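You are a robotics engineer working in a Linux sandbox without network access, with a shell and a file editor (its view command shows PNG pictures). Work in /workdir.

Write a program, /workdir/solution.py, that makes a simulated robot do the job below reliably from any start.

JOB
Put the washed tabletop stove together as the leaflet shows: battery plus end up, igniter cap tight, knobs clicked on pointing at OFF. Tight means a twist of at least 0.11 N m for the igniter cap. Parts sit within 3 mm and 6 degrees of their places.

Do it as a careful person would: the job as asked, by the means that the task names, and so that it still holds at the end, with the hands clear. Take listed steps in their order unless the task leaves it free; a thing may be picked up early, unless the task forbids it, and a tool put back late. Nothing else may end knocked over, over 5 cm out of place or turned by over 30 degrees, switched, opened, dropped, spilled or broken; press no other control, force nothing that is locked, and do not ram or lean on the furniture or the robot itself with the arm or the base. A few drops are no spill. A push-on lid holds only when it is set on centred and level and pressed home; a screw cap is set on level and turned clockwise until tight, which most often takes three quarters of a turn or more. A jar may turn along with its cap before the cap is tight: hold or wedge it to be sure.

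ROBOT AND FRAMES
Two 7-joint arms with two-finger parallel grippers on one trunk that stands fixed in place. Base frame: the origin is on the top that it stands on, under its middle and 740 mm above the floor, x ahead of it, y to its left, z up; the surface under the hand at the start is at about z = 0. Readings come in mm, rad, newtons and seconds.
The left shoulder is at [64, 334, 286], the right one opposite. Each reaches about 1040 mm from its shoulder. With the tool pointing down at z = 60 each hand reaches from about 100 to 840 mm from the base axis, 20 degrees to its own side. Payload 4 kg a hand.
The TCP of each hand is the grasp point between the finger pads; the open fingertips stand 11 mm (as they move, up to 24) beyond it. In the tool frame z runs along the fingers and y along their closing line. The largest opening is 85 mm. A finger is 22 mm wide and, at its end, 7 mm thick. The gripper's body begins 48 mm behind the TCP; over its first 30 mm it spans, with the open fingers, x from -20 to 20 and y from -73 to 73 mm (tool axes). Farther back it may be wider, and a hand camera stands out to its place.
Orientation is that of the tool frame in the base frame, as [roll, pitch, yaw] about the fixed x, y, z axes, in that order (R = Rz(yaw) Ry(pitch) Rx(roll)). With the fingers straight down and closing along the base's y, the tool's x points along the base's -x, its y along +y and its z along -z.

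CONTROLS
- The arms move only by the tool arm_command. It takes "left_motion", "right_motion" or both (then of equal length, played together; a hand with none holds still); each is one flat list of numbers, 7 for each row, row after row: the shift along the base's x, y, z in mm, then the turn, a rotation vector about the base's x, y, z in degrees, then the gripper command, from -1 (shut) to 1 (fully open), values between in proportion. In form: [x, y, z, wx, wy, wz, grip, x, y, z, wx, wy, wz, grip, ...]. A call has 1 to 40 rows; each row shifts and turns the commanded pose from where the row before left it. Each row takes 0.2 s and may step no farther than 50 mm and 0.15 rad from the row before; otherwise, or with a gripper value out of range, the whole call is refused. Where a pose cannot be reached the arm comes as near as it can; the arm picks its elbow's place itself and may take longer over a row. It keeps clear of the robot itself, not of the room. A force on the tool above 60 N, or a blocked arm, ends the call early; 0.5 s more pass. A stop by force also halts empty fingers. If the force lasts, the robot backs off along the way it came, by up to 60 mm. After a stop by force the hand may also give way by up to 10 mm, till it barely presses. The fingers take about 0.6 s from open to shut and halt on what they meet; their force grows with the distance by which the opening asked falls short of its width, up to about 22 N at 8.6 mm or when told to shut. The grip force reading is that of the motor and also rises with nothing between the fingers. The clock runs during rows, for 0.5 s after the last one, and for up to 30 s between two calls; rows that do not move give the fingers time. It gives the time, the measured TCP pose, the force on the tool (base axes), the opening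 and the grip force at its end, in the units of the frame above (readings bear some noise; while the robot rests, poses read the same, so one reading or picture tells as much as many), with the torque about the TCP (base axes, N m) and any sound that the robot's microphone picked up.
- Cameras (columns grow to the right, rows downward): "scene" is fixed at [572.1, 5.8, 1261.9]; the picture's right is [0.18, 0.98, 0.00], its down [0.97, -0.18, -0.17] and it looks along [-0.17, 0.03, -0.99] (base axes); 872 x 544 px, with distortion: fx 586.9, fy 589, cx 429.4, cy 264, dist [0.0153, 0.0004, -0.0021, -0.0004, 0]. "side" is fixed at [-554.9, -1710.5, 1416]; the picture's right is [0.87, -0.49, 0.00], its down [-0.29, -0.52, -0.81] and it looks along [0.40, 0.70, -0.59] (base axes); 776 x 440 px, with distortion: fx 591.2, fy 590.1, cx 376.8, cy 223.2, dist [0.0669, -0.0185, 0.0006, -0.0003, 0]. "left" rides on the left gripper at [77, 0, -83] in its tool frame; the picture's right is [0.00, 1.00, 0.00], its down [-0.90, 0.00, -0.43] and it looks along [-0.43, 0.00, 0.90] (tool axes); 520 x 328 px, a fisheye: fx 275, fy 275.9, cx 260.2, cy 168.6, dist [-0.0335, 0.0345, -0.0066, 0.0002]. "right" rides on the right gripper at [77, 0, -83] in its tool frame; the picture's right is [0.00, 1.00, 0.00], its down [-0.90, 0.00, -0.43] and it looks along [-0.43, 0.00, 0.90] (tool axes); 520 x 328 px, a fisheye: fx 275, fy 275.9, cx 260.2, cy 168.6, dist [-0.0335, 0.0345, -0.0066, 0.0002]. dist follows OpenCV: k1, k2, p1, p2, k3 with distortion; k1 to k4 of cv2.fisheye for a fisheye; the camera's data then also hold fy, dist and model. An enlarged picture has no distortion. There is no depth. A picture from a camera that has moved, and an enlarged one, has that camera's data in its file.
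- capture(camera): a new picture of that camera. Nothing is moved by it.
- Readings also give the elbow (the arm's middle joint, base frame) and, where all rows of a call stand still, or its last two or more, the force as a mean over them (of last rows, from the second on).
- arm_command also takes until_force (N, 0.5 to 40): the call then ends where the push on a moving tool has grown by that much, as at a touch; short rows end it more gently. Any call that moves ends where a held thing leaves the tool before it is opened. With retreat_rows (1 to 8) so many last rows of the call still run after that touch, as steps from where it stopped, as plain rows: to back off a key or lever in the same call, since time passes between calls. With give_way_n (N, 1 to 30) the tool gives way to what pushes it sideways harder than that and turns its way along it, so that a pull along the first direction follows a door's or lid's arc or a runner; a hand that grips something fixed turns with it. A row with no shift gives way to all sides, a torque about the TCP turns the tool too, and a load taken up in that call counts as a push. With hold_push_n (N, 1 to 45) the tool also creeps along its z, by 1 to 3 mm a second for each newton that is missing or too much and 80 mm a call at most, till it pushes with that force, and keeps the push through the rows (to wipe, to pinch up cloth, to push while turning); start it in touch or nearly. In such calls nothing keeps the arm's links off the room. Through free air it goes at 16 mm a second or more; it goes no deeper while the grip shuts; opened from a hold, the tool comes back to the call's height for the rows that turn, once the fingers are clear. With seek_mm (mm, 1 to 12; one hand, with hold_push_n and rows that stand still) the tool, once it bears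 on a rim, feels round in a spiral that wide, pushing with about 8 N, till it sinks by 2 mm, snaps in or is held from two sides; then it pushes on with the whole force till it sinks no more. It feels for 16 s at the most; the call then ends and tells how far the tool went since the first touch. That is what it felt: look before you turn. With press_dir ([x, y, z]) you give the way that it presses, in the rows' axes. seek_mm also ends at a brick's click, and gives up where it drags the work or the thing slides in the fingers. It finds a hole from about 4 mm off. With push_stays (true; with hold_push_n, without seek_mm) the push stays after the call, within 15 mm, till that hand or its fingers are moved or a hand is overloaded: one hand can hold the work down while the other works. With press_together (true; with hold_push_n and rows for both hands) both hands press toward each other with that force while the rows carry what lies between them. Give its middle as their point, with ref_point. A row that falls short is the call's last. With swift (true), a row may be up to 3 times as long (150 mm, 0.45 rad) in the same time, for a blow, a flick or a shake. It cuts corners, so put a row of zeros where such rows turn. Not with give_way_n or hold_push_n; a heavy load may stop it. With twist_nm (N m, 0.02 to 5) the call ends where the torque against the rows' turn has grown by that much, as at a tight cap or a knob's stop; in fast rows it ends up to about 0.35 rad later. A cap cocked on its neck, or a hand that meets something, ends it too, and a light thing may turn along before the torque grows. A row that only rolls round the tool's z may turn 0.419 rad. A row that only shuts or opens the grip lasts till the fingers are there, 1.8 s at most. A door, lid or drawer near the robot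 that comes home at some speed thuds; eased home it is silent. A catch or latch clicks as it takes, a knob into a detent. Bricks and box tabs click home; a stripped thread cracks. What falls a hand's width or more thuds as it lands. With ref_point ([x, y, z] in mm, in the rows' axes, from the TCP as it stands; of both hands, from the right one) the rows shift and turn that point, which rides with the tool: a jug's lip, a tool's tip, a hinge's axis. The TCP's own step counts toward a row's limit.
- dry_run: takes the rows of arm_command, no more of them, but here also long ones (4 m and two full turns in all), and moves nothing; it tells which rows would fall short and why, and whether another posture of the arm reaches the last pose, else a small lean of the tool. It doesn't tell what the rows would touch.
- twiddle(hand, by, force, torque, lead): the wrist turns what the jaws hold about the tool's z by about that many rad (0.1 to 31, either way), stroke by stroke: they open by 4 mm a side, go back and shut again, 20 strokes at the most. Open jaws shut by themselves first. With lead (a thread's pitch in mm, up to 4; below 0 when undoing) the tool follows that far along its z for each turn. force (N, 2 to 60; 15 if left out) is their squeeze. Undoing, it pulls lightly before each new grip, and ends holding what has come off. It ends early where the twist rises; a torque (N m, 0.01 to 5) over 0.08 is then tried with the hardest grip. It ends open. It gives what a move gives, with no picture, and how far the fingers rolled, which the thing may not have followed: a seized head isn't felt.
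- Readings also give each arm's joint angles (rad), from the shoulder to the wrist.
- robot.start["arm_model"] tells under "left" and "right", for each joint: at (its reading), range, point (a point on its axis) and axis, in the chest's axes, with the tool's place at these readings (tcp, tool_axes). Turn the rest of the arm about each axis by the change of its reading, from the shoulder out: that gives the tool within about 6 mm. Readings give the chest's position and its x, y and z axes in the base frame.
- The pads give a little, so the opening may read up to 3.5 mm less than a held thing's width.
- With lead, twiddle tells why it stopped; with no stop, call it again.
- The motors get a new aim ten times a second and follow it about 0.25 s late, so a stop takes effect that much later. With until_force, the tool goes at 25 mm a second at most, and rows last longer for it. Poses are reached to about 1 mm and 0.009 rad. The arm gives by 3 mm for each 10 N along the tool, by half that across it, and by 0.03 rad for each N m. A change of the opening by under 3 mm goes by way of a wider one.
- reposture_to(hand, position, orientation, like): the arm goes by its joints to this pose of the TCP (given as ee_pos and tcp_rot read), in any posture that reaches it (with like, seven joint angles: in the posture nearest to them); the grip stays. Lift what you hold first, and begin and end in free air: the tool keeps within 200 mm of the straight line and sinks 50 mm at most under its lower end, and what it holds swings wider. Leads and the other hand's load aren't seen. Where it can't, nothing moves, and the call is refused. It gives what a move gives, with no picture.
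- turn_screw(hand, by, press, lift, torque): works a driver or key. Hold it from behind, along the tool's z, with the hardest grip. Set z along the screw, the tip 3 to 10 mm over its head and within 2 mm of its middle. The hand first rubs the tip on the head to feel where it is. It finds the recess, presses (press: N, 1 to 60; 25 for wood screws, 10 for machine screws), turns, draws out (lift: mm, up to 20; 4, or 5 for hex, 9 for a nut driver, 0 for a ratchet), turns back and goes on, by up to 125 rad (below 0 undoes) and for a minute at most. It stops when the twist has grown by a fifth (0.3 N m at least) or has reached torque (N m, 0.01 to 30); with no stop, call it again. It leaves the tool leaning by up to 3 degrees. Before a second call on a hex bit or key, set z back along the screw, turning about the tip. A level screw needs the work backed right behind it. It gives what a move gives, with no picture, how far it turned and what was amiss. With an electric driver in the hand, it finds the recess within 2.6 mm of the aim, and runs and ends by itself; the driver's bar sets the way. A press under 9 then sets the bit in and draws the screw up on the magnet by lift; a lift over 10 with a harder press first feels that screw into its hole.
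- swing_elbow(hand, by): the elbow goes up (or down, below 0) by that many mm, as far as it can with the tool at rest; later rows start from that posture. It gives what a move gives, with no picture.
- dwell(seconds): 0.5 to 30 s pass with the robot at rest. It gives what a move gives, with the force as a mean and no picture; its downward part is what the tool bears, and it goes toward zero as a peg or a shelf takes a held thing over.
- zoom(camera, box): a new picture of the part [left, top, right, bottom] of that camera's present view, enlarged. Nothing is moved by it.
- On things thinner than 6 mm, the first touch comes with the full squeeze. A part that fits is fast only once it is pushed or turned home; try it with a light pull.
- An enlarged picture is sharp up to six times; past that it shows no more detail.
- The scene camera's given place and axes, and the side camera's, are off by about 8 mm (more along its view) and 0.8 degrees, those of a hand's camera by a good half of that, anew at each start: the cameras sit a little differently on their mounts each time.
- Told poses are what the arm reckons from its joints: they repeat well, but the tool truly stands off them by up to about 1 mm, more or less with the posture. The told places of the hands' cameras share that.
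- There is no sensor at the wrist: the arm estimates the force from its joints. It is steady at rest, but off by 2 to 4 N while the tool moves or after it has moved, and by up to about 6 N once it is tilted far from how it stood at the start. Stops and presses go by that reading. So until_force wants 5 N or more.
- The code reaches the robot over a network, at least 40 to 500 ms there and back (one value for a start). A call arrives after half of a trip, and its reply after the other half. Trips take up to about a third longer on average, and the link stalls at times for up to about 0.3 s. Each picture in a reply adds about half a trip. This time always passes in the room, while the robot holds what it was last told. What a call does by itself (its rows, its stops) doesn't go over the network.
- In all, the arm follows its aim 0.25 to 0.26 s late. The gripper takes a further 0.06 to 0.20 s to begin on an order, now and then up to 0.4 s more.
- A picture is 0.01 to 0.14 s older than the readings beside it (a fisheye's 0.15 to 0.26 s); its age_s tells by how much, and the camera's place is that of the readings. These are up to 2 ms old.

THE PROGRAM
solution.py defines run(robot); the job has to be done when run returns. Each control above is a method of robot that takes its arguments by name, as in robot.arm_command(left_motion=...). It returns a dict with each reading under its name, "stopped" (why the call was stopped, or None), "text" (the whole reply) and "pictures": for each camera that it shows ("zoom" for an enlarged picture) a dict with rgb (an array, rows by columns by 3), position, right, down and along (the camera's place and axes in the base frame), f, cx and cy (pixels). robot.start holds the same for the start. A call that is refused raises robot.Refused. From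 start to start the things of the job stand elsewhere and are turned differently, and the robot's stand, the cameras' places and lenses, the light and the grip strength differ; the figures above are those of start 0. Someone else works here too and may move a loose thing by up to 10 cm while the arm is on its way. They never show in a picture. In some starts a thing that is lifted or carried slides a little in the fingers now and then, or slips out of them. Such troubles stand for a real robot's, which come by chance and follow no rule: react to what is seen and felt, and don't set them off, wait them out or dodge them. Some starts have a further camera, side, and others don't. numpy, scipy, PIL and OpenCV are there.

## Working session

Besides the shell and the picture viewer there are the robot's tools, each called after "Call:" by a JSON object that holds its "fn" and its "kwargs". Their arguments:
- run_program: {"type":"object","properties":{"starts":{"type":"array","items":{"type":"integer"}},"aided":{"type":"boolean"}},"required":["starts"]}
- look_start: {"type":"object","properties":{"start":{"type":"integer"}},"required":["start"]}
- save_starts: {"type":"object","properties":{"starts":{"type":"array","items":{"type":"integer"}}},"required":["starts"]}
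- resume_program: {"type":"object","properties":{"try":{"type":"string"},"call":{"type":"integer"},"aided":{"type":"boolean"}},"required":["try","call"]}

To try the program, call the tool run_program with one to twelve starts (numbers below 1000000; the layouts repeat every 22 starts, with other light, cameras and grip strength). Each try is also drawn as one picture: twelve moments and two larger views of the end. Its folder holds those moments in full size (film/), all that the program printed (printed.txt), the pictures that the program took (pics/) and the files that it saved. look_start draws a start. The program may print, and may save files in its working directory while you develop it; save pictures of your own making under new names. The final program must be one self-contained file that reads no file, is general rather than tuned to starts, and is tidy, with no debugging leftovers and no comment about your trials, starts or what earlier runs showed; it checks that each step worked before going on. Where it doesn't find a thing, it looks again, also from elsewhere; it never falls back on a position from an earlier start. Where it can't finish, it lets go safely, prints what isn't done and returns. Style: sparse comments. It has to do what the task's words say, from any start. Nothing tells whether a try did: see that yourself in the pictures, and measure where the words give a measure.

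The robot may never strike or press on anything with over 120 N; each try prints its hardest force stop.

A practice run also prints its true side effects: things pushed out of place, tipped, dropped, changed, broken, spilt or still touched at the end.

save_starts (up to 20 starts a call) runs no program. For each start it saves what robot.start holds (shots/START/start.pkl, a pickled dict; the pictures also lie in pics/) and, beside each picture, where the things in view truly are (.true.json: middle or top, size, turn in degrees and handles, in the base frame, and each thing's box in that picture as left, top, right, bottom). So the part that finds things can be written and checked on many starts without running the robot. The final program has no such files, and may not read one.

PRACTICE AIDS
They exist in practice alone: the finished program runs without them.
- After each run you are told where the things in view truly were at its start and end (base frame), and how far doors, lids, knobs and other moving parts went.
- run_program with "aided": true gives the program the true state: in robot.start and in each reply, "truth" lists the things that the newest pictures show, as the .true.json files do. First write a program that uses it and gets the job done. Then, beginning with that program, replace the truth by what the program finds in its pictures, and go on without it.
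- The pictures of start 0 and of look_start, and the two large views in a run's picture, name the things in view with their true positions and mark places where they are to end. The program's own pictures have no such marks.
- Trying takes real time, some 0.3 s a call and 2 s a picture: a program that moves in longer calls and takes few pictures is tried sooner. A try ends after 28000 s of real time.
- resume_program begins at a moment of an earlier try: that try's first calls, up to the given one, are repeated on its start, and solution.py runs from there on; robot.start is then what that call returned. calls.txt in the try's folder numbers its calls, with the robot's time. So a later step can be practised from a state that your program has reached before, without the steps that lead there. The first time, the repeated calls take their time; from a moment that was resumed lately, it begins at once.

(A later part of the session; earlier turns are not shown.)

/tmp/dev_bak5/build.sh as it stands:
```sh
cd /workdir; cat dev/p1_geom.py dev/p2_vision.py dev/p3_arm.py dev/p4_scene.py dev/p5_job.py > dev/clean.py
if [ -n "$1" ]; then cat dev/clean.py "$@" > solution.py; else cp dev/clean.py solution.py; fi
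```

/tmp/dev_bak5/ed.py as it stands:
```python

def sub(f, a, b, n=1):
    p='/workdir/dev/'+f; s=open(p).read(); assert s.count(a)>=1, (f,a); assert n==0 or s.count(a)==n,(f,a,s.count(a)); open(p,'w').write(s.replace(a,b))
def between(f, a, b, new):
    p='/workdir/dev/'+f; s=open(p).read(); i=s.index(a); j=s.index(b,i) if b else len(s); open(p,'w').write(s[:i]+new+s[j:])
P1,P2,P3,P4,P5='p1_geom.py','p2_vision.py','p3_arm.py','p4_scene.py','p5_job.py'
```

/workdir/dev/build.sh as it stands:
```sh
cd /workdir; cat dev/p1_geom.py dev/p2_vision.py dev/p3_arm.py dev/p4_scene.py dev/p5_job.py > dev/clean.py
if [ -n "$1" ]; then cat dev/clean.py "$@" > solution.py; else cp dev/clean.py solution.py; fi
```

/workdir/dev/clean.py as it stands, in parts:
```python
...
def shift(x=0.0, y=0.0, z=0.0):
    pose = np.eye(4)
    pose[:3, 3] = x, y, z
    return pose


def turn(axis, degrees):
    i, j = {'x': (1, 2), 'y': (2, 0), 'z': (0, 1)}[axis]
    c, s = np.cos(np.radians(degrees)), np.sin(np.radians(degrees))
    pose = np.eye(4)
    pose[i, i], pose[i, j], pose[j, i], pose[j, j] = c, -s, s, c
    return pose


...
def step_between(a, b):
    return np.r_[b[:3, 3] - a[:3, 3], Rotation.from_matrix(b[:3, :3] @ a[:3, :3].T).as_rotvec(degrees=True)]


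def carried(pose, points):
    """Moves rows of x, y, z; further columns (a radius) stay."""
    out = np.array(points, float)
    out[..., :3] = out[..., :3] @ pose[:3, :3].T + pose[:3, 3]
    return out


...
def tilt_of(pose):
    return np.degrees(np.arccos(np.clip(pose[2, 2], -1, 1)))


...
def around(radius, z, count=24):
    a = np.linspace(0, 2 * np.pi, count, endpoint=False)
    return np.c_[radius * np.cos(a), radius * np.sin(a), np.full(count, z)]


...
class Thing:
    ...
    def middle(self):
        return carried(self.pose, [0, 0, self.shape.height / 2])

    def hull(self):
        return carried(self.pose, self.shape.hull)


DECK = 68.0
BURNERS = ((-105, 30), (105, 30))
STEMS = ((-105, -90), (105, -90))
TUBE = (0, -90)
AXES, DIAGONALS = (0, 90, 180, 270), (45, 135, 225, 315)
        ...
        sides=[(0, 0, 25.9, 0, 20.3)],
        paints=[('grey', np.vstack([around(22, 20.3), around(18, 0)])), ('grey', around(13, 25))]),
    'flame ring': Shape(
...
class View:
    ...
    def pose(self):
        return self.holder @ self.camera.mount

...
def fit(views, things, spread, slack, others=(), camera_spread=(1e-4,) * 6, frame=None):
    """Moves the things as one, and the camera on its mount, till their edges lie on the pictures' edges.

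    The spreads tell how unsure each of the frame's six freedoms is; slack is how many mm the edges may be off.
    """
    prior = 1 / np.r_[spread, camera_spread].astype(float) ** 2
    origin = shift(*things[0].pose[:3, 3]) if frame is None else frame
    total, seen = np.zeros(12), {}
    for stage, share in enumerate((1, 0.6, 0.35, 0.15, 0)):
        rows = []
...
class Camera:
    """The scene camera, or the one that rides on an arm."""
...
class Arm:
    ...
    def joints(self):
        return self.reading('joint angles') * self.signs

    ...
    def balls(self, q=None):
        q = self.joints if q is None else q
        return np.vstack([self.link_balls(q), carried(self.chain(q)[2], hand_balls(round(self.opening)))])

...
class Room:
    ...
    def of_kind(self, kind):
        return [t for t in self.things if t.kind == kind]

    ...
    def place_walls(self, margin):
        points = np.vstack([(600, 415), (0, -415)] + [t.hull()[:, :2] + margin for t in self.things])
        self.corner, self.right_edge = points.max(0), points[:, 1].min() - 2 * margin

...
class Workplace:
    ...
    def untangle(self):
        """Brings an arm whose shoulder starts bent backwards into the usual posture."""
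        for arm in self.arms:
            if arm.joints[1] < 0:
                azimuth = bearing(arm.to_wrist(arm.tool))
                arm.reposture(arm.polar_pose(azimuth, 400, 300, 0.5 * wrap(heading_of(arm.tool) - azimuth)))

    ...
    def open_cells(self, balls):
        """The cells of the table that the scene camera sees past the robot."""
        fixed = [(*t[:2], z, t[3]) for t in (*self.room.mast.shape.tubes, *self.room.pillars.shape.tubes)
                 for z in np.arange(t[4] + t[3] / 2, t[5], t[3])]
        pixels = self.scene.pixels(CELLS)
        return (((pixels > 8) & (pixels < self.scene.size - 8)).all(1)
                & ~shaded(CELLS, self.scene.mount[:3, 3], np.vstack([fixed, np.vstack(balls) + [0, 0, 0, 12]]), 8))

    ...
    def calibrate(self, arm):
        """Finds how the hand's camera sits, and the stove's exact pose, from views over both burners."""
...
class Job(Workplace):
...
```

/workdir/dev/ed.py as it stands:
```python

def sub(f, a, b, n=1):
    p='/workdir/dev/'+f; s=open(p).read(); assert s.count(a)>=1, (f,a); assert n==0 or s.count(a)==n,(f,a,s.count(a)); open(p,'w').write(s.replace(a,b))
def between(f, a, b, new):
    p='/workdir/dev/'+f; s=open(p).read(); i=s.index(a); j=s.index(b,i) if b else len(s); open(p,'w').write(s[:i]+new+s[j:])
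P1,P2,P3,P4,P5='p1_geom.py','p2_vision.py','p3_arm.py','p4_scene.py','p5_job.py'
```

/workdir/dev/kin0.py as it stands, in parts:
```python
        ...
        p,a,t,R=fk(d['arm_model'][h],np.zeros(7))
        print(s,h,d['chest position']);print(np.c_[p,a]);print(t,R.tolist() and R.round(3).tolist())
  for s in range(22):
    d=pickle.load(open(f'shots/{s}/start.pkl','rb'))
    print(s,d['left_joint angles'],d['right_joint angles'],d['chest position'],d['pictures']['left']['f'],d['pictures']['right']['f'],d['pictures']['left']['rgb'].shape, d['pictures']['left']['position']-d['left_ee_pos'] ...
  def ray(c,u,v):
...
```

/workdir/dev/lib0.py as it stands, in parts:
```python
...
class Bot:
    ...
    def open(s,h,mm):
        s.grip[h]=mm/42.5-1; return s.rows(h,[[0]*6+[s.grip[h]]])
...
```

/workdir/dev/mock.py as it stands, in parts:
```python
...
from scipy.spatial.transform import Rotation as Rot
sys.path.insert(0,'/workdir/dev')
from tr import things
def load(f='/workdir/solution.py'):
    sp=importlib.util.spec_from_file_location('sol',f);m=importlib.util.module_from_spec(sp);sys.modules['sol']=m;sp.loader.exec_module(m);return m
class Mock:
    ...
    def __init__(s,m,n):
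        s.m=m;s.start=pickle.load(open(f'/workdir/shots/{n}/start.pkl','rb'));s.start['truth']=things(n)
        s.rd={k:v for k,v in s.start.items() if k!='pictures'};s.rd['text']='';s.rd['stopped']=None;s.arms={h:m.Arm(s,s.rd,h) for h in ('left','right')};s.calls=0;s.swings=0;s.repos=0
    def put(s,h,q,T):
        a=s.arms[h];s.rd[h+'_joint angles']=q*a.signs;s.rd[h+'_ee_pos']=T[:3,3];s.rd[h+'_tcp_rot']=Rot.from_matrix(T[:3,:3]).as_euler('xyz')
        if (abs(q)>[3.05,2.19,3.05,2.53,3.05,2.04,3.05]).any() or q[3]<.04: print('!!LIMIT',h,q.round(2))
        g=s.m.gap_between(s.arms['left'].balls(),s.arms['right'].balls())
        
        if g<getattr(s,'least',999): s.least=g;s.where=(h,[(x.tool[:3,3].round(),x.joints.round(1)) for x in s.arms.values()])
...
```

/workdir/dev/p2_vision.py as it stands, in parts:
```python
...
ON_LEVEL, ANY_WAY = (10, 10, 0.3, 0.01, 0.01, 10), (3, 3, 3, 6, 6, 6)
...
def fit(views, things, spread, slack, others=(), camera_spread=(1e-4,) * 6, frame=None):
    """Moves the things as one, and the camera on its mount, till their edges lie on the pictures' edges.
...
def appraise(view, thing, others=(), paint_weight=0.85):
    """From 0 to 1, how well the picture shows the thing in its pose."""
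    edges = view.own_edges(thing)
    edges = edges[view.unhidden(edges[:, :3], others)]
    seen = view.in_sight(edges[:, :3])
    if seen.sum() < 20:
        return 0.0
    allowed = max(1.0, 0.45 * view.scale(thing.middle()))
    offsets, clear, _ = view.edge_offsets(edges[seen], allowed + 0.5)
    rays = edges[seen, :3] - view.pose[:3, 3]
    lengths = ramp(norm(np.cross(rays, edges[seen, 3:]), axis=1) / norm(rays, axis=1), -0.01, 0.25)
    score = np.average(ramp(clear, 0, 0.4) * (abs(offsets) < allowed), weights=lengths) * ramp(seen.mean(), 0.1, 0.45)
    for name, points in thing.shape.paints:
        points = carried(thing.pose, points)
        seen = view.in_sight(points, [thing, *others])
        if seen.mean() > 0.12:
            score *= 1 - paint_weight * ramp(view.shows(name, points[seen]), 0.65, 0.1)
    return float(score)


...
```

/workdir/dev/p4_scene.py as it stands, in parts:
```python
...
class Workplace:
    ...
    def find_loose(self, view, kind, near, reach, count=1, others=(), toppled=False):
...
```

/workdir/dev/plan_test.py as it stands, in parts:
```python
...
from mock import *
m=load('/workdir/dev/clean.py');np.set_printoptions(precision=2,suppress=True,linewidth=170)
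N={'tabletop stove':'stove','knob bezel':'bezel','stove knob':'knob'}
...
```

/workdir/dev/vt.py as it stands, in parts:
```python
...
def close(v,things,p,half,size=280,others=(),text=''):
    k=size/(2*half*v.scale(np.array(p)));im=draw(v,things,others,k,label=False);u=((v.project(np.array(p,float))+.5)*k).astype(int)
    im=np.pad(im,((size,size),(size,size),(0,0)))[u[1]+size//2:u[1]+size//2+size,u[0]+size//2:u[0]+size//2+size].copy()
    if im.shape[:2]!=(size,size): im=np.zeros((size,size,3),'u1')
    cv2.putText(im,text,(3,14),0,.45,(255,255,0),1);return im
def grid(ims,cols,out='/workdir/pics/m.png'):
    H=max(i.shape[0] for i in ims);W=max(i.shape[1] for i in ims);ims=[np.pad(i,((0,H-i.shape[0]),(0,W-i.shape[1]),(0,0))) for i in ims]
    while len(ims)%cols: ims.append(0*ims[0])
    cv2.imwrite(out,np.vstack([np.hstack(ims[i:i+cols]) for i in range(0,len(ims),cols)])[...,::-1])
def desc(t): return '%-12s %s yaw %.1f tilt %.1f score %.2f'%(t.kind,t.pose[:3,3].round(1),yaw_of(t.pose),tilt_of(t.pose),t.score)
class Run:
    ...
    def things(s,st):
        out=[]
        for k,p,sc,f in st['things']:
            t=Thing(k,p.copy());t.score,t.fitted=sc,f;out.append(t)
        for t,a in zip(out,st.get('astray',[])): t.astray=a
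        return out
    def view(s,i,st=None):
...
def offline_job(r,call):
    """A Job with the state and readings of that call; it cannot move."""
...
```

Call:
{"fn": "save_starts", "kwargs": {"starts": [140,141,142,143,144,145,146,147,148,149,150,151,152,153,154,155,156,157,158,159]}}

```text
shots/140: start.pkl, pics/000_scene.true.json, pics/000_right.true.json, pics/000_left.true.json, pics/000_side.true.json
shots/141: start.pkl, pics/000_scene.true.json, pics/000_right.true.json, pics/000_left.true.json, pics/000_side.true.json
shots/142: start.pkl, pics/000_scene.true.json, pics/000_right.true.json, pics/000_left.true.json, pics/000_side.true.json
shots/143: start.pkl, pics/000_scene.true.json, pics/000_right.true.json, pics/000_left.true.json, pics/000_side.true.json
shots/144: start.pkl, pics/000_scene.true.json, pics/000_right.true.json, pics/000_left.true.json, pics/000_side.true.json
shots/145: start.pkl, pics/000_scene.true.json, pics/000_right.true.json, pics/000_left.true.json, pics/000_side.true.json
shots/146: start.pkl, pics/000_scene.true.json, pics/000_right.true.json, pics/000_left.true.json, pics/000_side.true.json
shots/147: start.pkl, pics/000_scene.true.json, pics/000_right.true.json, pics/000_left.true.json, pics/000_side.true.json
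shots/148: start.pkl, pics/000_scene.true.json, pics/000_right.true.json, pics/000_left.true.json, pics/000_side.true.json
shots/149: start.pkl, pics/000_scene.true.json, pics/000_right.true.json, pics/000_left.true.json, pics/000_side.true.json
shots/150: start.pkl, pics/000_scene.true.json, pics/000_right.true.json, pics/000_left.true.json, pics/000_side.true.json
shots/151: start.pkl, pics/000_scene.true.json, pics/000_right.true.json, pics/000_left.true.json, pics/000_side.true.json
shots/152: start.pkl, pics/000_scene.true.json, pics/000_right.true.json, pics/000_left.true.json, pics/000_side.true.json
shots/153: start.pkl, pics/000_scene.true.json, pics/000_right.true.json, pics/000_left.true.json, pics/000_side.true.json
shots/154: start.pkl, pics/000_scene.true.json, pics/000_right.true.json, pics/000_left.true.json, pics/000_side.true.json
shots/155: start.pkl, pics/000_scene.true.json, pics/000_right.true.json, pics/000_left.true.json, pics/000_side.true.json
shots/156: start.pkl, pics/000_scene.true.json, pics/000_right.true.json, pics/000_left.true.json, pics/000_side.true.json
shots/157: start.pkl, pics/000_scene.true.json, pics/000_right.true.json, pics/000_left.true.json, pics/000_side.true.json
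shots/158: start.pkl, pics/000_scene.true.json, pics/000_right.true.json, pics/000_left.true.json, pics/000_side.true.json
shots/159: start.pkl, pics/000_scene.true.json, pics/000_right.true.json, pics/000_left.true.json, pics/000_side.true.json
```

Call:
{"fn": "save_starts", "kwargs": {"starts": [160,161,162,163,164,165,166,167,168,169,170,171,172,173,174,175,176,177,178,179]}}

```text
shots/160: start.pkl, pics/000_scene.true.json, pics/000_right.true.json, pics/000_left.true.json, pics/000_side.true.json
shots/161: start.pkl, pics/000_scene.true.json, pics/000_right.true.json, pics/000_left.true.json, pics/000_side.true.json
shots/162: start.pkl, pics/000_scene.true.json, pics/000_right.true.json, pics/000_left.true.json, pics/000_side.true.json
shots/163: start.pkl, pics/000_scene.true.json, pics/000_right.true.json, pics/000_left.true.json, pics/000_side.true.json
shots/164: start.pkl, pics/000_scene.true.json, pics/000_right.true.json, pics/000_left.true.json, pics/000_side.true.json
shots/165: start.pkl, pics/000_scene.true.json, pics/000_right.true.json, pics/000_left.true.json, pics/000_side.true.json
shots/166: start.pkl, pics/000_scene.true.json, pics/000_right.true.json, pics/000_left.true.json, pics/000_side.true.json
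shots/167: start.pkl, pics/000_scene.true.json, pics/000_right.true.json, pics/000_left.true.json, pics/000_side.true.json
shots/168: start.pkl, pics/000_scene.true.json, pics/000_right.true.json, pics/000_left.true.json, pics/000_side.true.json
shots/169: start.pkl, pics/000_scene.true.json, pics/000_right.true.json, pics/000_left.true.json, pics/000_side.true.json
shots/170: start.pkl, pics/000_scene.true.json, pics/000_right.true.json, pics/000_left.true.json, pics/000_side.true.json
shots/171: start.pkl, pics/000_scene.true.json, pics/000_right.true.json, pics/000_left.true.json, pics/000_side.true.json
shots/172: start.pkl, pics/000_scene.true.json, pics/000_right.true.json, pics/000_left.true.json, pics/000_side.true.json
shots/173: start.pkl, pics/000_scene.true.json, pics/000_right.true.json, pics/000_left.true.json, pics/000_side.true.json
shots/174: start.pkl, pics/000_scene.true.json, pics/000_right.true.json, pics/000_left.true.json, pics/000_side.true.json
shots/175: start.pkl, pics/000_scene.true.json, pics/000_right.true.json, pics/000_left.true.json, pics/000_side.true.json
shots/176: start.pkl, pics/000_scene.true.json, pics/000_right.true.json, pics/000_left.true.json, pics/000_side.true.json
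shots/177: start.pkl, pics/000_scene.true.json, pics/000_right.true.json, pics/000_left.true.json, pics/000_side.true.json
shots/178: start.pkl, pics/000_scene.true.json, pics/000_right.true.json, pics/000_left.true.json, pics/000_side.true.json
shots/179: start.pkl, pics/000_scene.true.json, pics/000_right.true.json, pics/000_left.true.json, pics/000_side.true.json
```

Call:
{"fn": "save_starts", "kwargs": {"starts": [180,181,182,183,184,185,186,187,188,189,190,191,192,193,194,195,196,197,198,199]}}

```text
shots/180: start.pkl, pics/000_scene.true.json, pics/000_right.true.json, pics/000_left.true.json, pics/000_side.true.json
shots/181: start.pkl, pics/000_scene.true.json, pics/000_right.true.json, pics/000_left.true.json, pics/000_side.true.json
shots/182: start.pkl, pics/000_scene.true.json, pics/000_right.true.json, pics/000_left.true.json, pics/000_side.true.json
shots/183: start.pkl, pics/000_scene.true.json, pics/000_right.true.json, pics/000_left.true.json, pics/000_side.true.json
shots/184: start.pkl, pics/000_scene.true.json, pics/000_right.true.json, pics/000_left.true.json, pics/000_side.true.json
shots/185: start.pkl, pics/000_scene.true.json, pics/000_right.true.json, pics/000_left.true.json, pics/000_side.true.json
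shots/186: start.pkl, pics/000_scene.true.json, pics/000_right.true.json, pics/000_left.true.json, pics/000_side.true.json
shots/187: start.pkl, pics/000_scene.true.json, pics/000_right.true.json, pics/000_left.true.json, pics/000_side.true.json
shots/188: start.pkl, pics/000_scene.true.json, pics/000_right.true.json, pics/000_left.true.json, pics/000_side.true.json
shots/189: start.pkl, pics/000_scene.true.json, pics/000_right.true.json, pics/000_left.true.json, pics/000_side.true.json
shots/190: start.pkl, pics/000_scene.true.json, pics/000_right.true.json, pics/000_left.true.json, pics/000_side.true.json
shots/191: start.pkl, pics/000_scene.true.json, pics/000_right.true.json, pics/000_left.true.json, pics/000_side.true.json
shots/192: start.pkl, pics/000_scene.true.json, pics/000_right.true.json, pics/000_left.true.json, pics/000_side.true.json
shots/193: start.pkl, pics/000_scene.true.json, pics/000_right.true.json, pics/000_left.true.json, pics/000_side.true.json
shots/194: start.pkl, pics/000_scene.true.json, pics/000_right.true.json, pics/000_left.true.json, pics/000_side.true.json
shots/195: start.pkl, pics/000_scene.true.json, pics/000_right.true.json, pics/000_left.true.json, pics/000_side.true.json
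shots/196: start.pkl, pics/000_scene.true.json, pics/000_right.true.json, pics/000_left.true.json, pics/000_side.true.json
shots/197: start.pkl, pics/000_scene.true.json, pics/000_right.true.json, pics/000_left.true.json, pics/000_side.true.json
shots/198: start.pkl, pics/000_scene.true.json, pics/000_right.true.json, pics/000_left.true.json, pics/000_side.true.json
shots/199: start.pkl, pics/000_scene.true.json, pics/000_right.true.json, pics/000_left.true.json, pics/000_side.true.json
```

```bash
cd /workdir; cat > /tmp/e.py <<'E'
exec(open('/workdir/dev/ed.py').read())
sub(P4,"for t in (*self.room.mast.shape.tubes, *self.room.pillars.shape.tubes)\n                 for z in np.arange(t[4] + t[3] / 2, t[5], t[3])]","for t in (*self.room.mast.shape.tubes, *self.room.pillars.shape.tubes)\n                 for z in np.arange(t[4] + t[3] / 2, min(t[5], self.scene.mount[2, 3] - 120), t[3])]")
E
python3 /tmp/e.py; bash dev/build.sh; cat > /tmp/a.py <<'E'
import sys,os,cv2;sys.path.insert(0,'/workdir/dev')
from mock import *
m=load('/workdir/dev/clean.py');np.set_printoptions(precision=2,suppress=True,linewidth=170)
rows=[];ims={}
for n in sorted(map(int,os.listdir('/workdir/shots'))):
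    r=Mock(m,n);j=m.Job(r);eye=j.scene.mount[:3,3];P=r.start['pictures']
    r0=pickle.load(open(f'/workdir/shots/{n%22}/start.pkl','rb'))
    same=max(np.abs(np.subtract(r0[k],r.start[k])).max() for k in('left_joint angles','right_joint angles'))
    rows.append([n,*eye,j.scene.f,180-m.tilt_of(j.scene.mount),j.open_cells([a.balls() for a in j.arms]).sum(),*[P[c]['rgb'].mean() for c in('scene','left','right')],same,np.abs(np.subtract(r.start['chest position'],[0,0,285.6])).max(),*[P[c]['f'] for c in('left','right')],*[abs(m.step_between(m.shift(77,0,-83)@m.turn('y',-25.45)@m.turn('z',90),c.mount)).max() for c in j.cameras.values()]]);ims[n]=P
R=np.array(rows);names='n x y z f tilt open bs bl br dq chest fl fr ml mr'.split()
for i,k in enumerate(names[1:],1):
    o=np.argsort(R[:,i]);print(k,[(int(R[a,0]),round(R[a,i],1).item()) for a in (*o[:5],*o[-4:])])
sel=[]
for col,sg,c,k in((3,1,'scene',4),(3,-1,'scene',2),(5,-1,'scene',2),(7,1,'scene',4),(7,-1,'scene',2),(8,1,'left',2),(8,-1,'left',1),(9,1,'right',2),(9,-1,'right',1)):
    for a in np.argsort(sg*R[:,col])[:k]:
        im=cv2.resize(ims[int(R[a,0])][c]['rgb'],(290,181),interpolation=cv2.INTER_AREA);cv2.putText(im,'%d %s'%(R[a,0],names[col]),(3,14),0,.5,(255,255,0),1);sel.append(im)
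cv2.imwrite('/workdir/pics/m.png',np.vstack([np.hstack(sel[i:i+5]) for i in range(0,20,5)])[...,::-1])
E
python3 /tmp/a.py
```

```text
x [(100, -298.0), (172, -281.0), (164, -245.3), (158, -236.6), (3, -217.9), (156, 655.5), (163, 662.4), (130, 662.6), (2, 696.2)]
y [(106, -549.4), (158, -528.7), (4, -512.9), (150, -464.4), (194, -408.3), (102, 343.2), (131, 345.5), (100, 389.1), (133, 405.0)]
z [(89, 791.0), (197, 795.8), (129, 800.4), (127, 1179.3), (143, 1184.7), (167, 1556.4), (3, 1558.8), (4, 1565.5), (168, 1569.8)]
f [(129, 346.5), (114, 374.9), (89, 380.7), (197, 395.2), (14, 406.8), (153, 742.8), (172, 742.8), (168, 742.8), (186, 742.8)]
tilt [(185, 1.3), (126, 1.9), (19, 4.0), (13, 4.0), (18, 4.2), (139, 24.8), (122, 25.0), (197, 26.4), (129, 30.1)]
open [(12, 430.0), (167, 440.0), (174, 444.0), (136, 453.0), (101, 457.0), (156, 729.0), (2, 730.0), (154, 745.0), (0, 761.0)]
bs [(119, 51.3), (104, 74.1), (188, 75.1), (145, 79.2), (199, 81.3), (126, 125.8), (185, 128.2), (5, 135.3), (156, 138.4)]
bl [(191, 70.3), (0, 78.0), (7, 79.3), (157, 79.5), (161, 80.1), (126, 135.6), (162, 138.1), (160, 139.0), (148, 144.6)]
br [(158, 71.0), (196, 76.5), (138, 78.4), (125, 79.1), (174, 80.7), (162, 125.8), (165, 126.9), (176, 133.6), (185, 153.7)]
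dq [(0, 0.0), (1, 0.0), (2, 0.0), (3, 0.0), (4, 0.0), (196, 5.1), (174, 5.1), (108, 5.1), (127, 5.1)]
chest [(129, 0.1), (116, 0.1), (194, 0.1), (156, 0.1), (13, 0.1), (174, 0.4), (185, 0.4), (180, 0.4), (191, 0.4)]
fl [(0, 275.0), (1, 275.0), (2, 275.0), (3, 275.0), (4, 275.0), (196, 275.0), (197, 275.0), (198, 275.0), (199, 275.0)]
fr [(0, 275.0), (1, 275.0), (2, 275.0), (3, 275.0), (4, 275.0), (196, 275.0), (197, 275.0), (198, 275.0), (199, 275.0)]
ml [(131, 0.9), (111, 1.0), (4, 1.1), (142, 1.1), (0, 1.1), (153, 2.1), (7, 2.1), (197, 2.1), (162, 2.8)]
mr [(16, 0.6), (130, 0.6), (198, 0.7), (172, 0.7), (148, 0.7), (171, 1.9), (106, 1.9), (117, 2.0), (109, 2.2)]
```

View /workdir/pics/m.png

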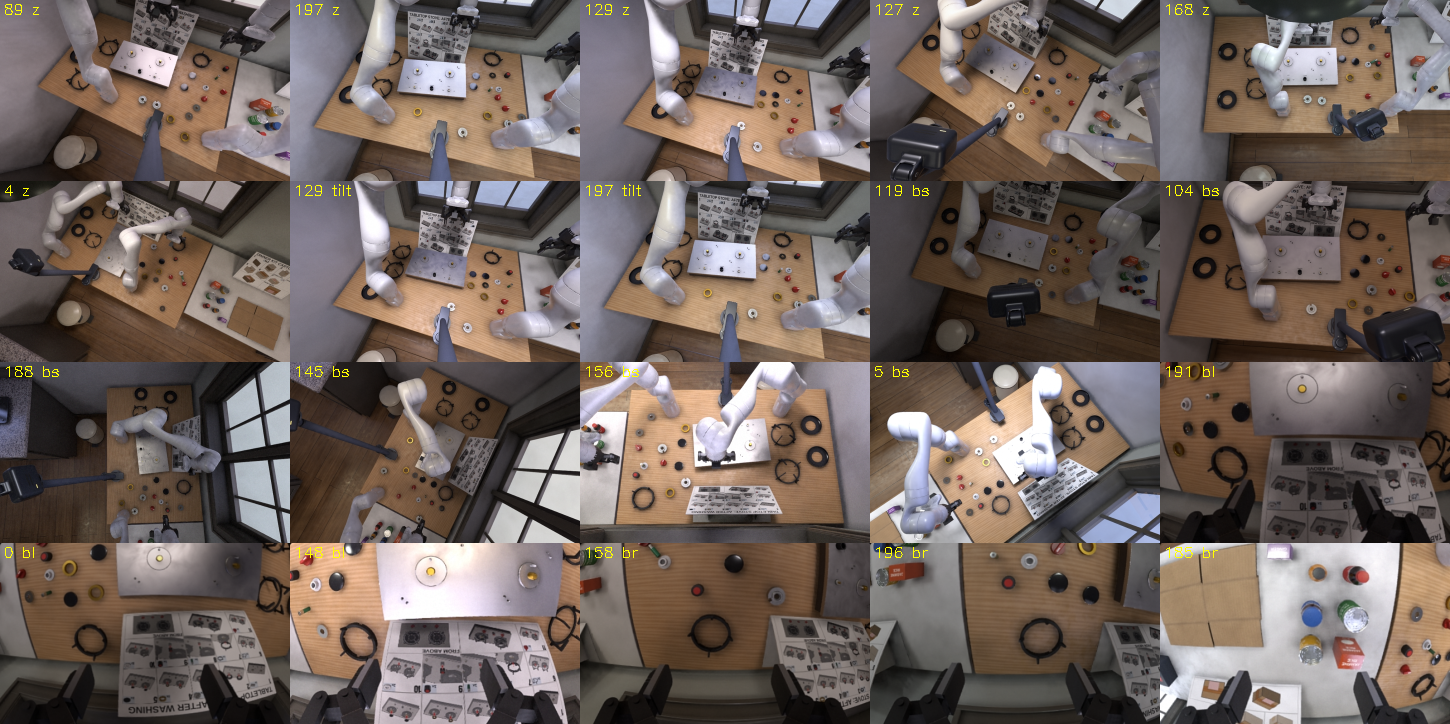

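```bash
cd /workdir; cat > dev/su.py <<'E'
import sys,os,time;sys.path.insert(0,'/workdir/dev')
from mock import *
m=load('/workdir/dev/clean.py');np.set_printoptions(precision=2,suppress=True,linewidth=170)
N={'tabletop stove':'stove','knob bezel':'bezel','stove knob':'knob'}
class Done(Exception): pass
count=[0]
def zoom(s,*a): count[0]+=1
def find(*a,**k): return []
m.Camera.zoom=zoom;m.find=find
ns=sorted(map(int,os.listdir('/workdir/shots')))
for n in (ns[int(sys.argv[1][1:])::2] if sys.argv[1][0]=='h' else map(int,sys.argv[1:])):
    r=Mock(m,n);s=m.Job(r);q0=[a.joints.round(1) for a in s.arms]
    for t in r.start['truth']: s.room.things.append(m.Thing(N.get(t['name'],t['name']),m.shift(*t['centre'][:2])@m.turn('z',t['yaw'])))
    st=s.stove=s.room.of_kind('stove')[0];back=m.carried(st.pose,st.shape.marks[:,:3])[:,0].max()
    s.room.things.append(m.Thing('leaflet',m.shift(max(back+25,520),st.pose[1,3])@m.turn('y',-60)));s.room.place_walls(0)
    out=[]
    try:
        s.untangle();u=r.repos
        for a in s.arms:
            count[0]=0;s.calibrate(a);out.append(count[0]);s.room.place_walls(25)
    except m.Trouble as e: out.append(str(e))
    if out!=[4,4] or r.least<15: print(n,n%22,out,'untangled',u,'least %d'%r.least,*q0,flush=True)
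E
(timeout 550 python3 dev/su.py h0 > /tmp/a.txt 2>&1 & timeout 550 python3 dev/su.py h1 > /tmp/b.txt 2>&1; wait); cat /tmp/a.txt /tmp/b.txt | sort -k2 -n | cut -c1-170 | head -40; grep "next_move\|spot_again\|sight_load\|lower\|TROUBLE" runs/027_start48/log.txt | sed -n '12,34p' | cut -c1-180
```

```text
!!LIMIT right [ 0.02  0.2   0.    1.72 -0.    1.22 -3.12]
!!LIMIT right [ 0.05  0.19  0.    1.61  0.    1.34 -3.09]
!!LIMIT right [ 0.05  0.2   0.    1.61 -0.    1.33 -3.09]
!!LIMIT right [ 0.05  0.22  0.    1.7  -0.    1.22 -3.09]
!!LIMIT right [ 0.06  0.21  0.    1.65 -0.    1.28 -3.08]
!!LIMIT right [ 0.07  0.2   0.    1.56 -0.    1.38 -3.07]
123 13 [4, 3] untangled 0 least 128 [-0.1  0.4 -0.5  1.4  0.2  1.4  2.5] [-0.9  0.7  1.6  1.7 -0.7  1.5 -2.3]
 77   157 next_move == right burner head [ 169.2 -586.    -0. ] y-43.5 t0.0 s0.84 cost 0.49 lean 12 open 64 final True goal [174.8 -60.2  73. ] 
 80   193 spot_again True burner head [ 169.1 -585.4    0.1] y-43.5 t0.0 s0.84 sc 0.82 TRUE d[ 0.1 -0.4 -0.4] y-44.0 t0 z[0.0, 25.0] #27
 87   208 sight_load  burner head sc 0.78 t0.4 slid [ 0.6  0.2 -0.2 -0.   0.2  0. ] TRUE d[-0.2 -0.5 -0.2] y1.0 t0 z[117.0, 142.0] #28
 89   213 lower 0.3552364423842391 
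 92   216 next_move == right burner head [ 420.2 -325.9   25. ] y-225.0 t180.0 s0.62 cost 5.32 lean 45 open 64 final False goal [431.2 134.2  25.9] 
 96   243 spot_again True burner head [ 419.8 -326.3   25.2] y-225.0 t180.0 s0.73 sc 0.93 TRUE d[ 0.8 -0.3 -0.3] y-61.0 t180 z[0.0, 25.0] #30
103   261 sight_load  burner head sc 0.14 t90.3 slid [ 0.   0.1  0.7  0.6 -0.1  0.2] TRUE d[0.7 0.8 0.6] y-151.0 t90 z[60.0, 121.0] #31
106   268 lower 8.053748421005842 
106   268 TROUBLE something lies where the burner head was to be set down
109   277 sight_load  burner head sc 0.94 t179.9 slid [ 0.   0.1  0.7  0.7 -0.1  0.2] TRUE d[ 0.3  0.6 -0.2] y-61.0 t180 z[64.0, 89.0] #32
112   284 lower 0.13720935732508366 
118   291 next_move == right burner head [ 419.5 -328.4    0. ] y-240.5 t0.0 s0.61 cost 0.27 lean 0 open 64 final True goal [384.7 -55.5  73. ] 
121   324 spot_again True burner head [ 419.9 -327.6   25.3] y-241.0 t180.0 s0.68 sc 0.85 TRUE d[ 0.9  0.4 -0.2] y-61.0 t180 z[0.0, 25.0] #35
121   324 next_move == right burner head [ 419.9 -327.6   25.3] y-241.0 t180.0 s0.68 cost 5.12 lean 45 open 64 final False goal [ 460.  -402.5   25.9] 
126   358 spot_again True burner head [ 419.6 -327.2   25.3] y-243.0 t180.0 s0.74 sc 0.93 TRUE d[ 0.6  0.8 -0.2] y-61.0 t180 z[0.0, 25.0] #36
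133   375 sight_load  burner head sc 0.87 t89.9 slid [ 0.2  0.2 -0.  -0.2 -0.  -0.2] TRUE d[0.3 1.  0.7] y-180.0 t90 z[56.0, 124.0] #37
136   382 lower -0.5025089650439938 
138   385 next_move == right burner head [ 460.  -402.5   25.9] y-90.0 t90.0 s0.74 cost 2.93 lean 55 open 64 final False goal [425. 215.   0.] 
143   400 spot_again False burner head [ 460.  -402.5   25.9] y-90.0 t90.0 s0.74 sc 0.06 TRUE d[-16.    1.   -0.1] y-180.0 t90 z[-1.0, 54.0] #38
145   405 spot_again False burner head [ 460.  -402.5   25.9] y-90.0 t90.0 s0.74 sc 0.12 TRUE d[-16.    1.   -0.1] y-180.0 t90 z[-1.0, 54.0] #39
145   405 TROUBLE the burner head is no longer where it was
183   712 next_move == left burner head [ 269.1 -213.1   93.9] y-268.7 t90.0 s0.67 ASTRAY cost 2.65 lean 0 open 64 final False goal [460.  332.5  25.9] 
187   974 spot_again False burner head [ 269.1 -213.1   93.9] y-268.7 t90.0 s0.67 ASTRAY sc 0.01 #66
```

```bash
cd /workdir; sed -i "s/print('!!LIMIT',h,q.round(2))/print('!!LIMIT',s.n,h,q.round(2))/; s/s.m=m;s.start=/s.m=m;s.n=n;s.start=/" dev/mock.py; (timeout 550 python3 dev/su.py h0 > /tmp/a.txt 2>&1 &) ; cat > /tmp/a.py <<'E'
exec(open('/workdir/dev/vt.py').read())
ims=[];r=Run('027_start48');job=offline_job(r,143);kind='burner head'
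for i in (38,39):
    v=r.view(i);t=[t for t in v.things if t.kind==kind and not t.fitted][0];p=t.middle()
    f=job.find_loose(v,kind,p,22,toppled=True);print([desc(x) for x in f[:3]])
    ims.append(close(v,f[:1],p,60,300,text='%.2f'%f[0].score))
    best=[]
    for a in range(0,360,10):
        u=Thing(kind,shift(16,0)@t.pose@turn('z',a));fit([v],[u],ON_LEVEL,3);u.score=appraise(v,u);best.append(u)
    u=max(best,key=lambda u:u.score);ims.append(close(v,[u],p,60,300,text='%.2f %.2f'%(u.score,appraise(v,u,paint_weight=0))))
grid(ims,4)
E
python3 /tmp/a.py; sleep 45; cat /tmp/a.txt
```

```text
['burner head  [ 476.1 -423.5   25.9] yaw -269.7 tilt 90.0 score 0.30', 'burner head  [ 475.4 -409.6   25. ] yaw -265.0 tilt 180.0 score 0.07']
[]Traceback (most recent call last):
  File "/tmp/a.py", line 6, in <module>
    ims.append(close(v,f[:1],p,60,300,text='%.2f'%f[0].score))
                                                  ~^^^
IndexError: list index out of range
```

View /workdir/pics/m.png

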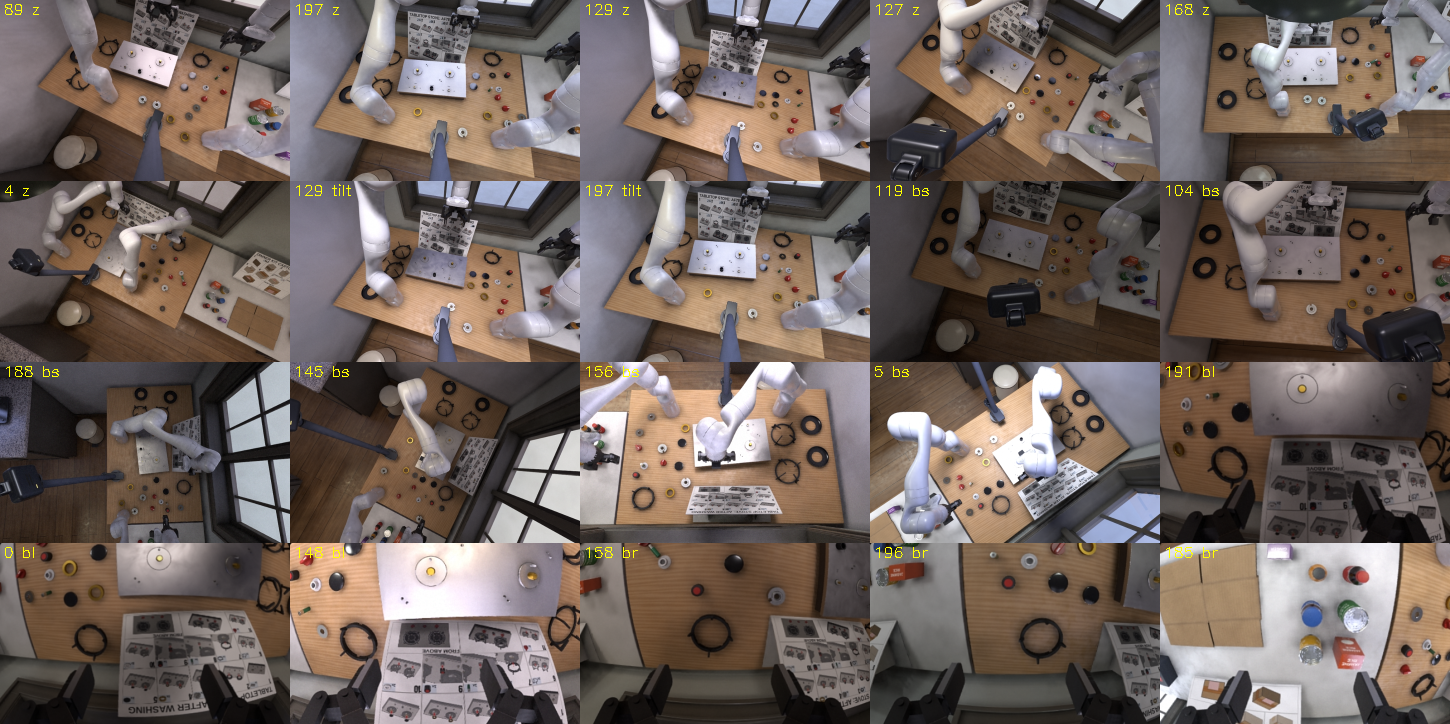

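```bash
cd /workdir; sed -i "s/text='%.2f'%f\[0\].score/text=''/" /tmp/a.py; python3 /tmp/a.py; cat /tmp/a.txt
```

```text
['burner head  [ 476.1 -423.5   25.9] yaw -269.7 tilt 90.0 score 0.30', 'burner head  [ 475.4 -409.6   25. ] yaw -265.0 tilt 180.0 score 0.07']
[]
```

View /workdir/pics/m.png

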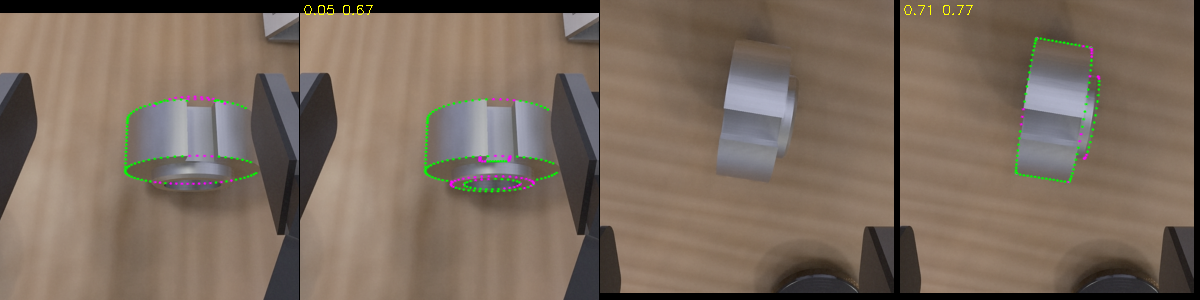

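```bash
cd /workdir; cat > /tmp/e.py <<'E'
exec(open('/workdir/dev/ed.py').read())
sub(P1,"""paints=[('grey', np.vstack([around(22, 20.3), around(18, 0)])), ('grey', around(13, 25))]),""",
"""paints=[('grey', np.vstack([around(r, z), around(r, 0), around(25.8, z - 13, 48)]))
                for r, z in ((22, 20.3), (13, 25))]),""")
sub(P1,"""        return carried(self.pose, self.shape.hull)
""","""        return carried(self.pose, self.shape.hull)

    def paints(self):
        \"\"\"Grey metal mirrors the table wherever it doesn't face up.\"\"\"
        placed = [(name, carried(self.pose, points)) for name, points in self.shape.paints]
        return [(name, p[p[:, 2] > p[:, 2].max() - 3.5] if name == 'grey' else p) for name, p in placed]
""")
sub(P2,"""    for name, points in thing.shape.paints:
        points = carried(thing.pose, points)
""","""    for name, points in thing.paints():
""")
sub(P2,"""        for name, points in thing.shape.paints:
            points = carried(thing.pose, points)
""","""        for name, points in thing.paints():
""")
E
python3 /tmp/e.py; python3 /tmp/a.py; bash dev/build.sh dev/harness.py; timeout 400 python3 dev/su.py h1 | cut -c1-150; cat /tmp/a.txt; python3 -c "
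import pickle;d=pickle.load(open('/workdir/shots/0/start.pkl','rb'));m=d['arm_model']['right'];print([j['range'] for j in m['joints']] if 'joints' in m else m)"
```

```text
['burner head  [ 476.1 -403.3   26. ] yaw -90.0 tilt 90.0 score 0.69', 'burner head  [ 476.1 -403.3   25.9] yaw 90.0 tilt 90.0 score 0.69', 'burner head  [ 476.1 -423.5   25.9] yaw -269.7 tilt 90.0 score 0.65']
['burner head  [ 476.1 -403.4   25.9] yaw -89.9 tilt 90.0 score 0.71', 'burner head  [ 477.1 -425.9   25.9] yaw -264.3 tilt 90.0 score 0.28']
!!LIMIT 104 right [ 0.05  0.19  0.    1.61  0.    1.34 -3.09]
!!LIMIT 192 right [ 0.05  0.22  0.    1.7  -0.    1.22 -3.09]
!!LIMIT 123 right [ 0.02  0.2   0.    1.72 -0.    1.22 -3.12]
123 13 [4, 3] untangled 0 least 128 [-0.1  0.4 -0.5  1.4  0.2  1.4  2.5] [-0.9  0.7  1.6  1.7 -0.7  1.5 -2.3]
!!LIMIT 135 right [ 0.07  0.2   0.    1.56 -0.    1.38 -3.07]
!!LIMIT 145 right [ 0.05  0.2   0.    1.61 -0.    1.33 -3.09]
!!LIMIT 177 right [ 0.06  0.21  0.    1.65 -0.    1.28 -3.08]
{'at': [-0.16825, 0.15603, 0.49777, 1.63939, -0.07557, 1.36589, -2.46249], 'range': [[-3.05433, 3.05433], [-2.19911, 2.19911], [-3.05433, 3.05433], [0.03491, 2.53073], [-3.05433, 3.05433], [-2.04204, 2.04204], [-3.05433, 3.05433]], 'point': [[60.0, -330.0, -128.3], [59.1, -335.3, 0.0], [90.3, -347.1, 207.9], [126.4, -347.5, 415.2], [289.4, -470.2, 372.2], [370.4, -535.0, 350.7], [370.4, -534.9, 183.2]], 'axis': [[0.0, 0.0, 1.0], [0.1674, 0.9859, 0.0], [-0.1532, 0.026, -0.9879], [0.6122, 0.7872, -0.0742], [-0.7634, 0.6129, 0.2039], [0.626, 0.7798, -0.0003], [0.0005, 0.0, 1.0]], 'slides': [False, False, False, False, False, False, False], 'tcp': [370.4, -534.9, 41.2], 'tool_axes': [[-1.0, -0.0028, 0.0005], [-0.0028, 1.0, 0.0], [-0.0005, 0.0, -1.0]]}
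```

```bash
cd /workdir; ls; ls dev runs; cat dev/build.sh; wc dev/p*.py
```

```text
dev
pics
runs
shots
solution.py
start0
dev:
bt.py
build.sh
clean.py
crop.py
d1.py
d2.py
dc.py
drop.py
dt.py
e1.py
e2.py
e3.py
ed.py
fe.py
harness.py
kin0.py
l.sh
lib0.py
m1.py
m2.py
m3.py
m4.py
m5.py
meas.py
mock.py
mont.py
ov.py
p1.pkl
p1_geom.py
p2_vision.py
p3_arm.py
p4_scene.py
p5_job.py
plan_test.py
pt.sh
res.py
resume.py
sl.py
sl2.py
sl3.py
ss.py
st.py
su.py
t1.py
t2.py
t3.py
t4.py
tr.py
vt.py
x.py

runs:
002_start1
004_start0
005_start0
006_start0
007_start14
007_start2
007_start4
008_start0
009_start0
009_start13
009_start4
010_start0
011_start0
012_start0
013_start0
013_start10
013_start4
014_start0
014_start2
014_start4
014_start7
015_start1
015_start10
015_start2
015_start3
015_start5
015_start6
015_start8
015_start9
016_start10
017_start10
017_start11
017_start12
017_start13
017_start14
017_start15
017_start5
017_start8
018_start16
018_start17
018_start18
018_start19
018_start20
018_start21
018_start32
018_start36
019_start7
020_start30
020_start33
020_start40
020_start41
021_start41
022_start41
023_start41
024_start48
024_start51
024_start54
024_start58
025_start70
026_start69
026_start72
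026_start73
026_start76
026_start78
026_start80
026_start84
026_start92
027_start48
027_start51
027_start89
cd /workdir; cat dev/p1_geom.py dev/p2_vision.py dev/p3_arm.py dev/p4_scene.py dev/p5_job.py > dev/clean.py
if [ -n "$1" ]; then cat dev/clean.py "$@" > solution.py; else cp dev/clean.py solution.py; fi
  286  1863 13224 dev/p1_geom.py
  335  2095 17647 dev/p2_vision.py
  303  1761 14202 dev/p3_arm.py
  410  2646 23017 dev/p4_scene.py
  523  3271 27921 dev/p5_job.py
   47   170  2575 dev/plan_test.py
 1904 11806 98586 total
```

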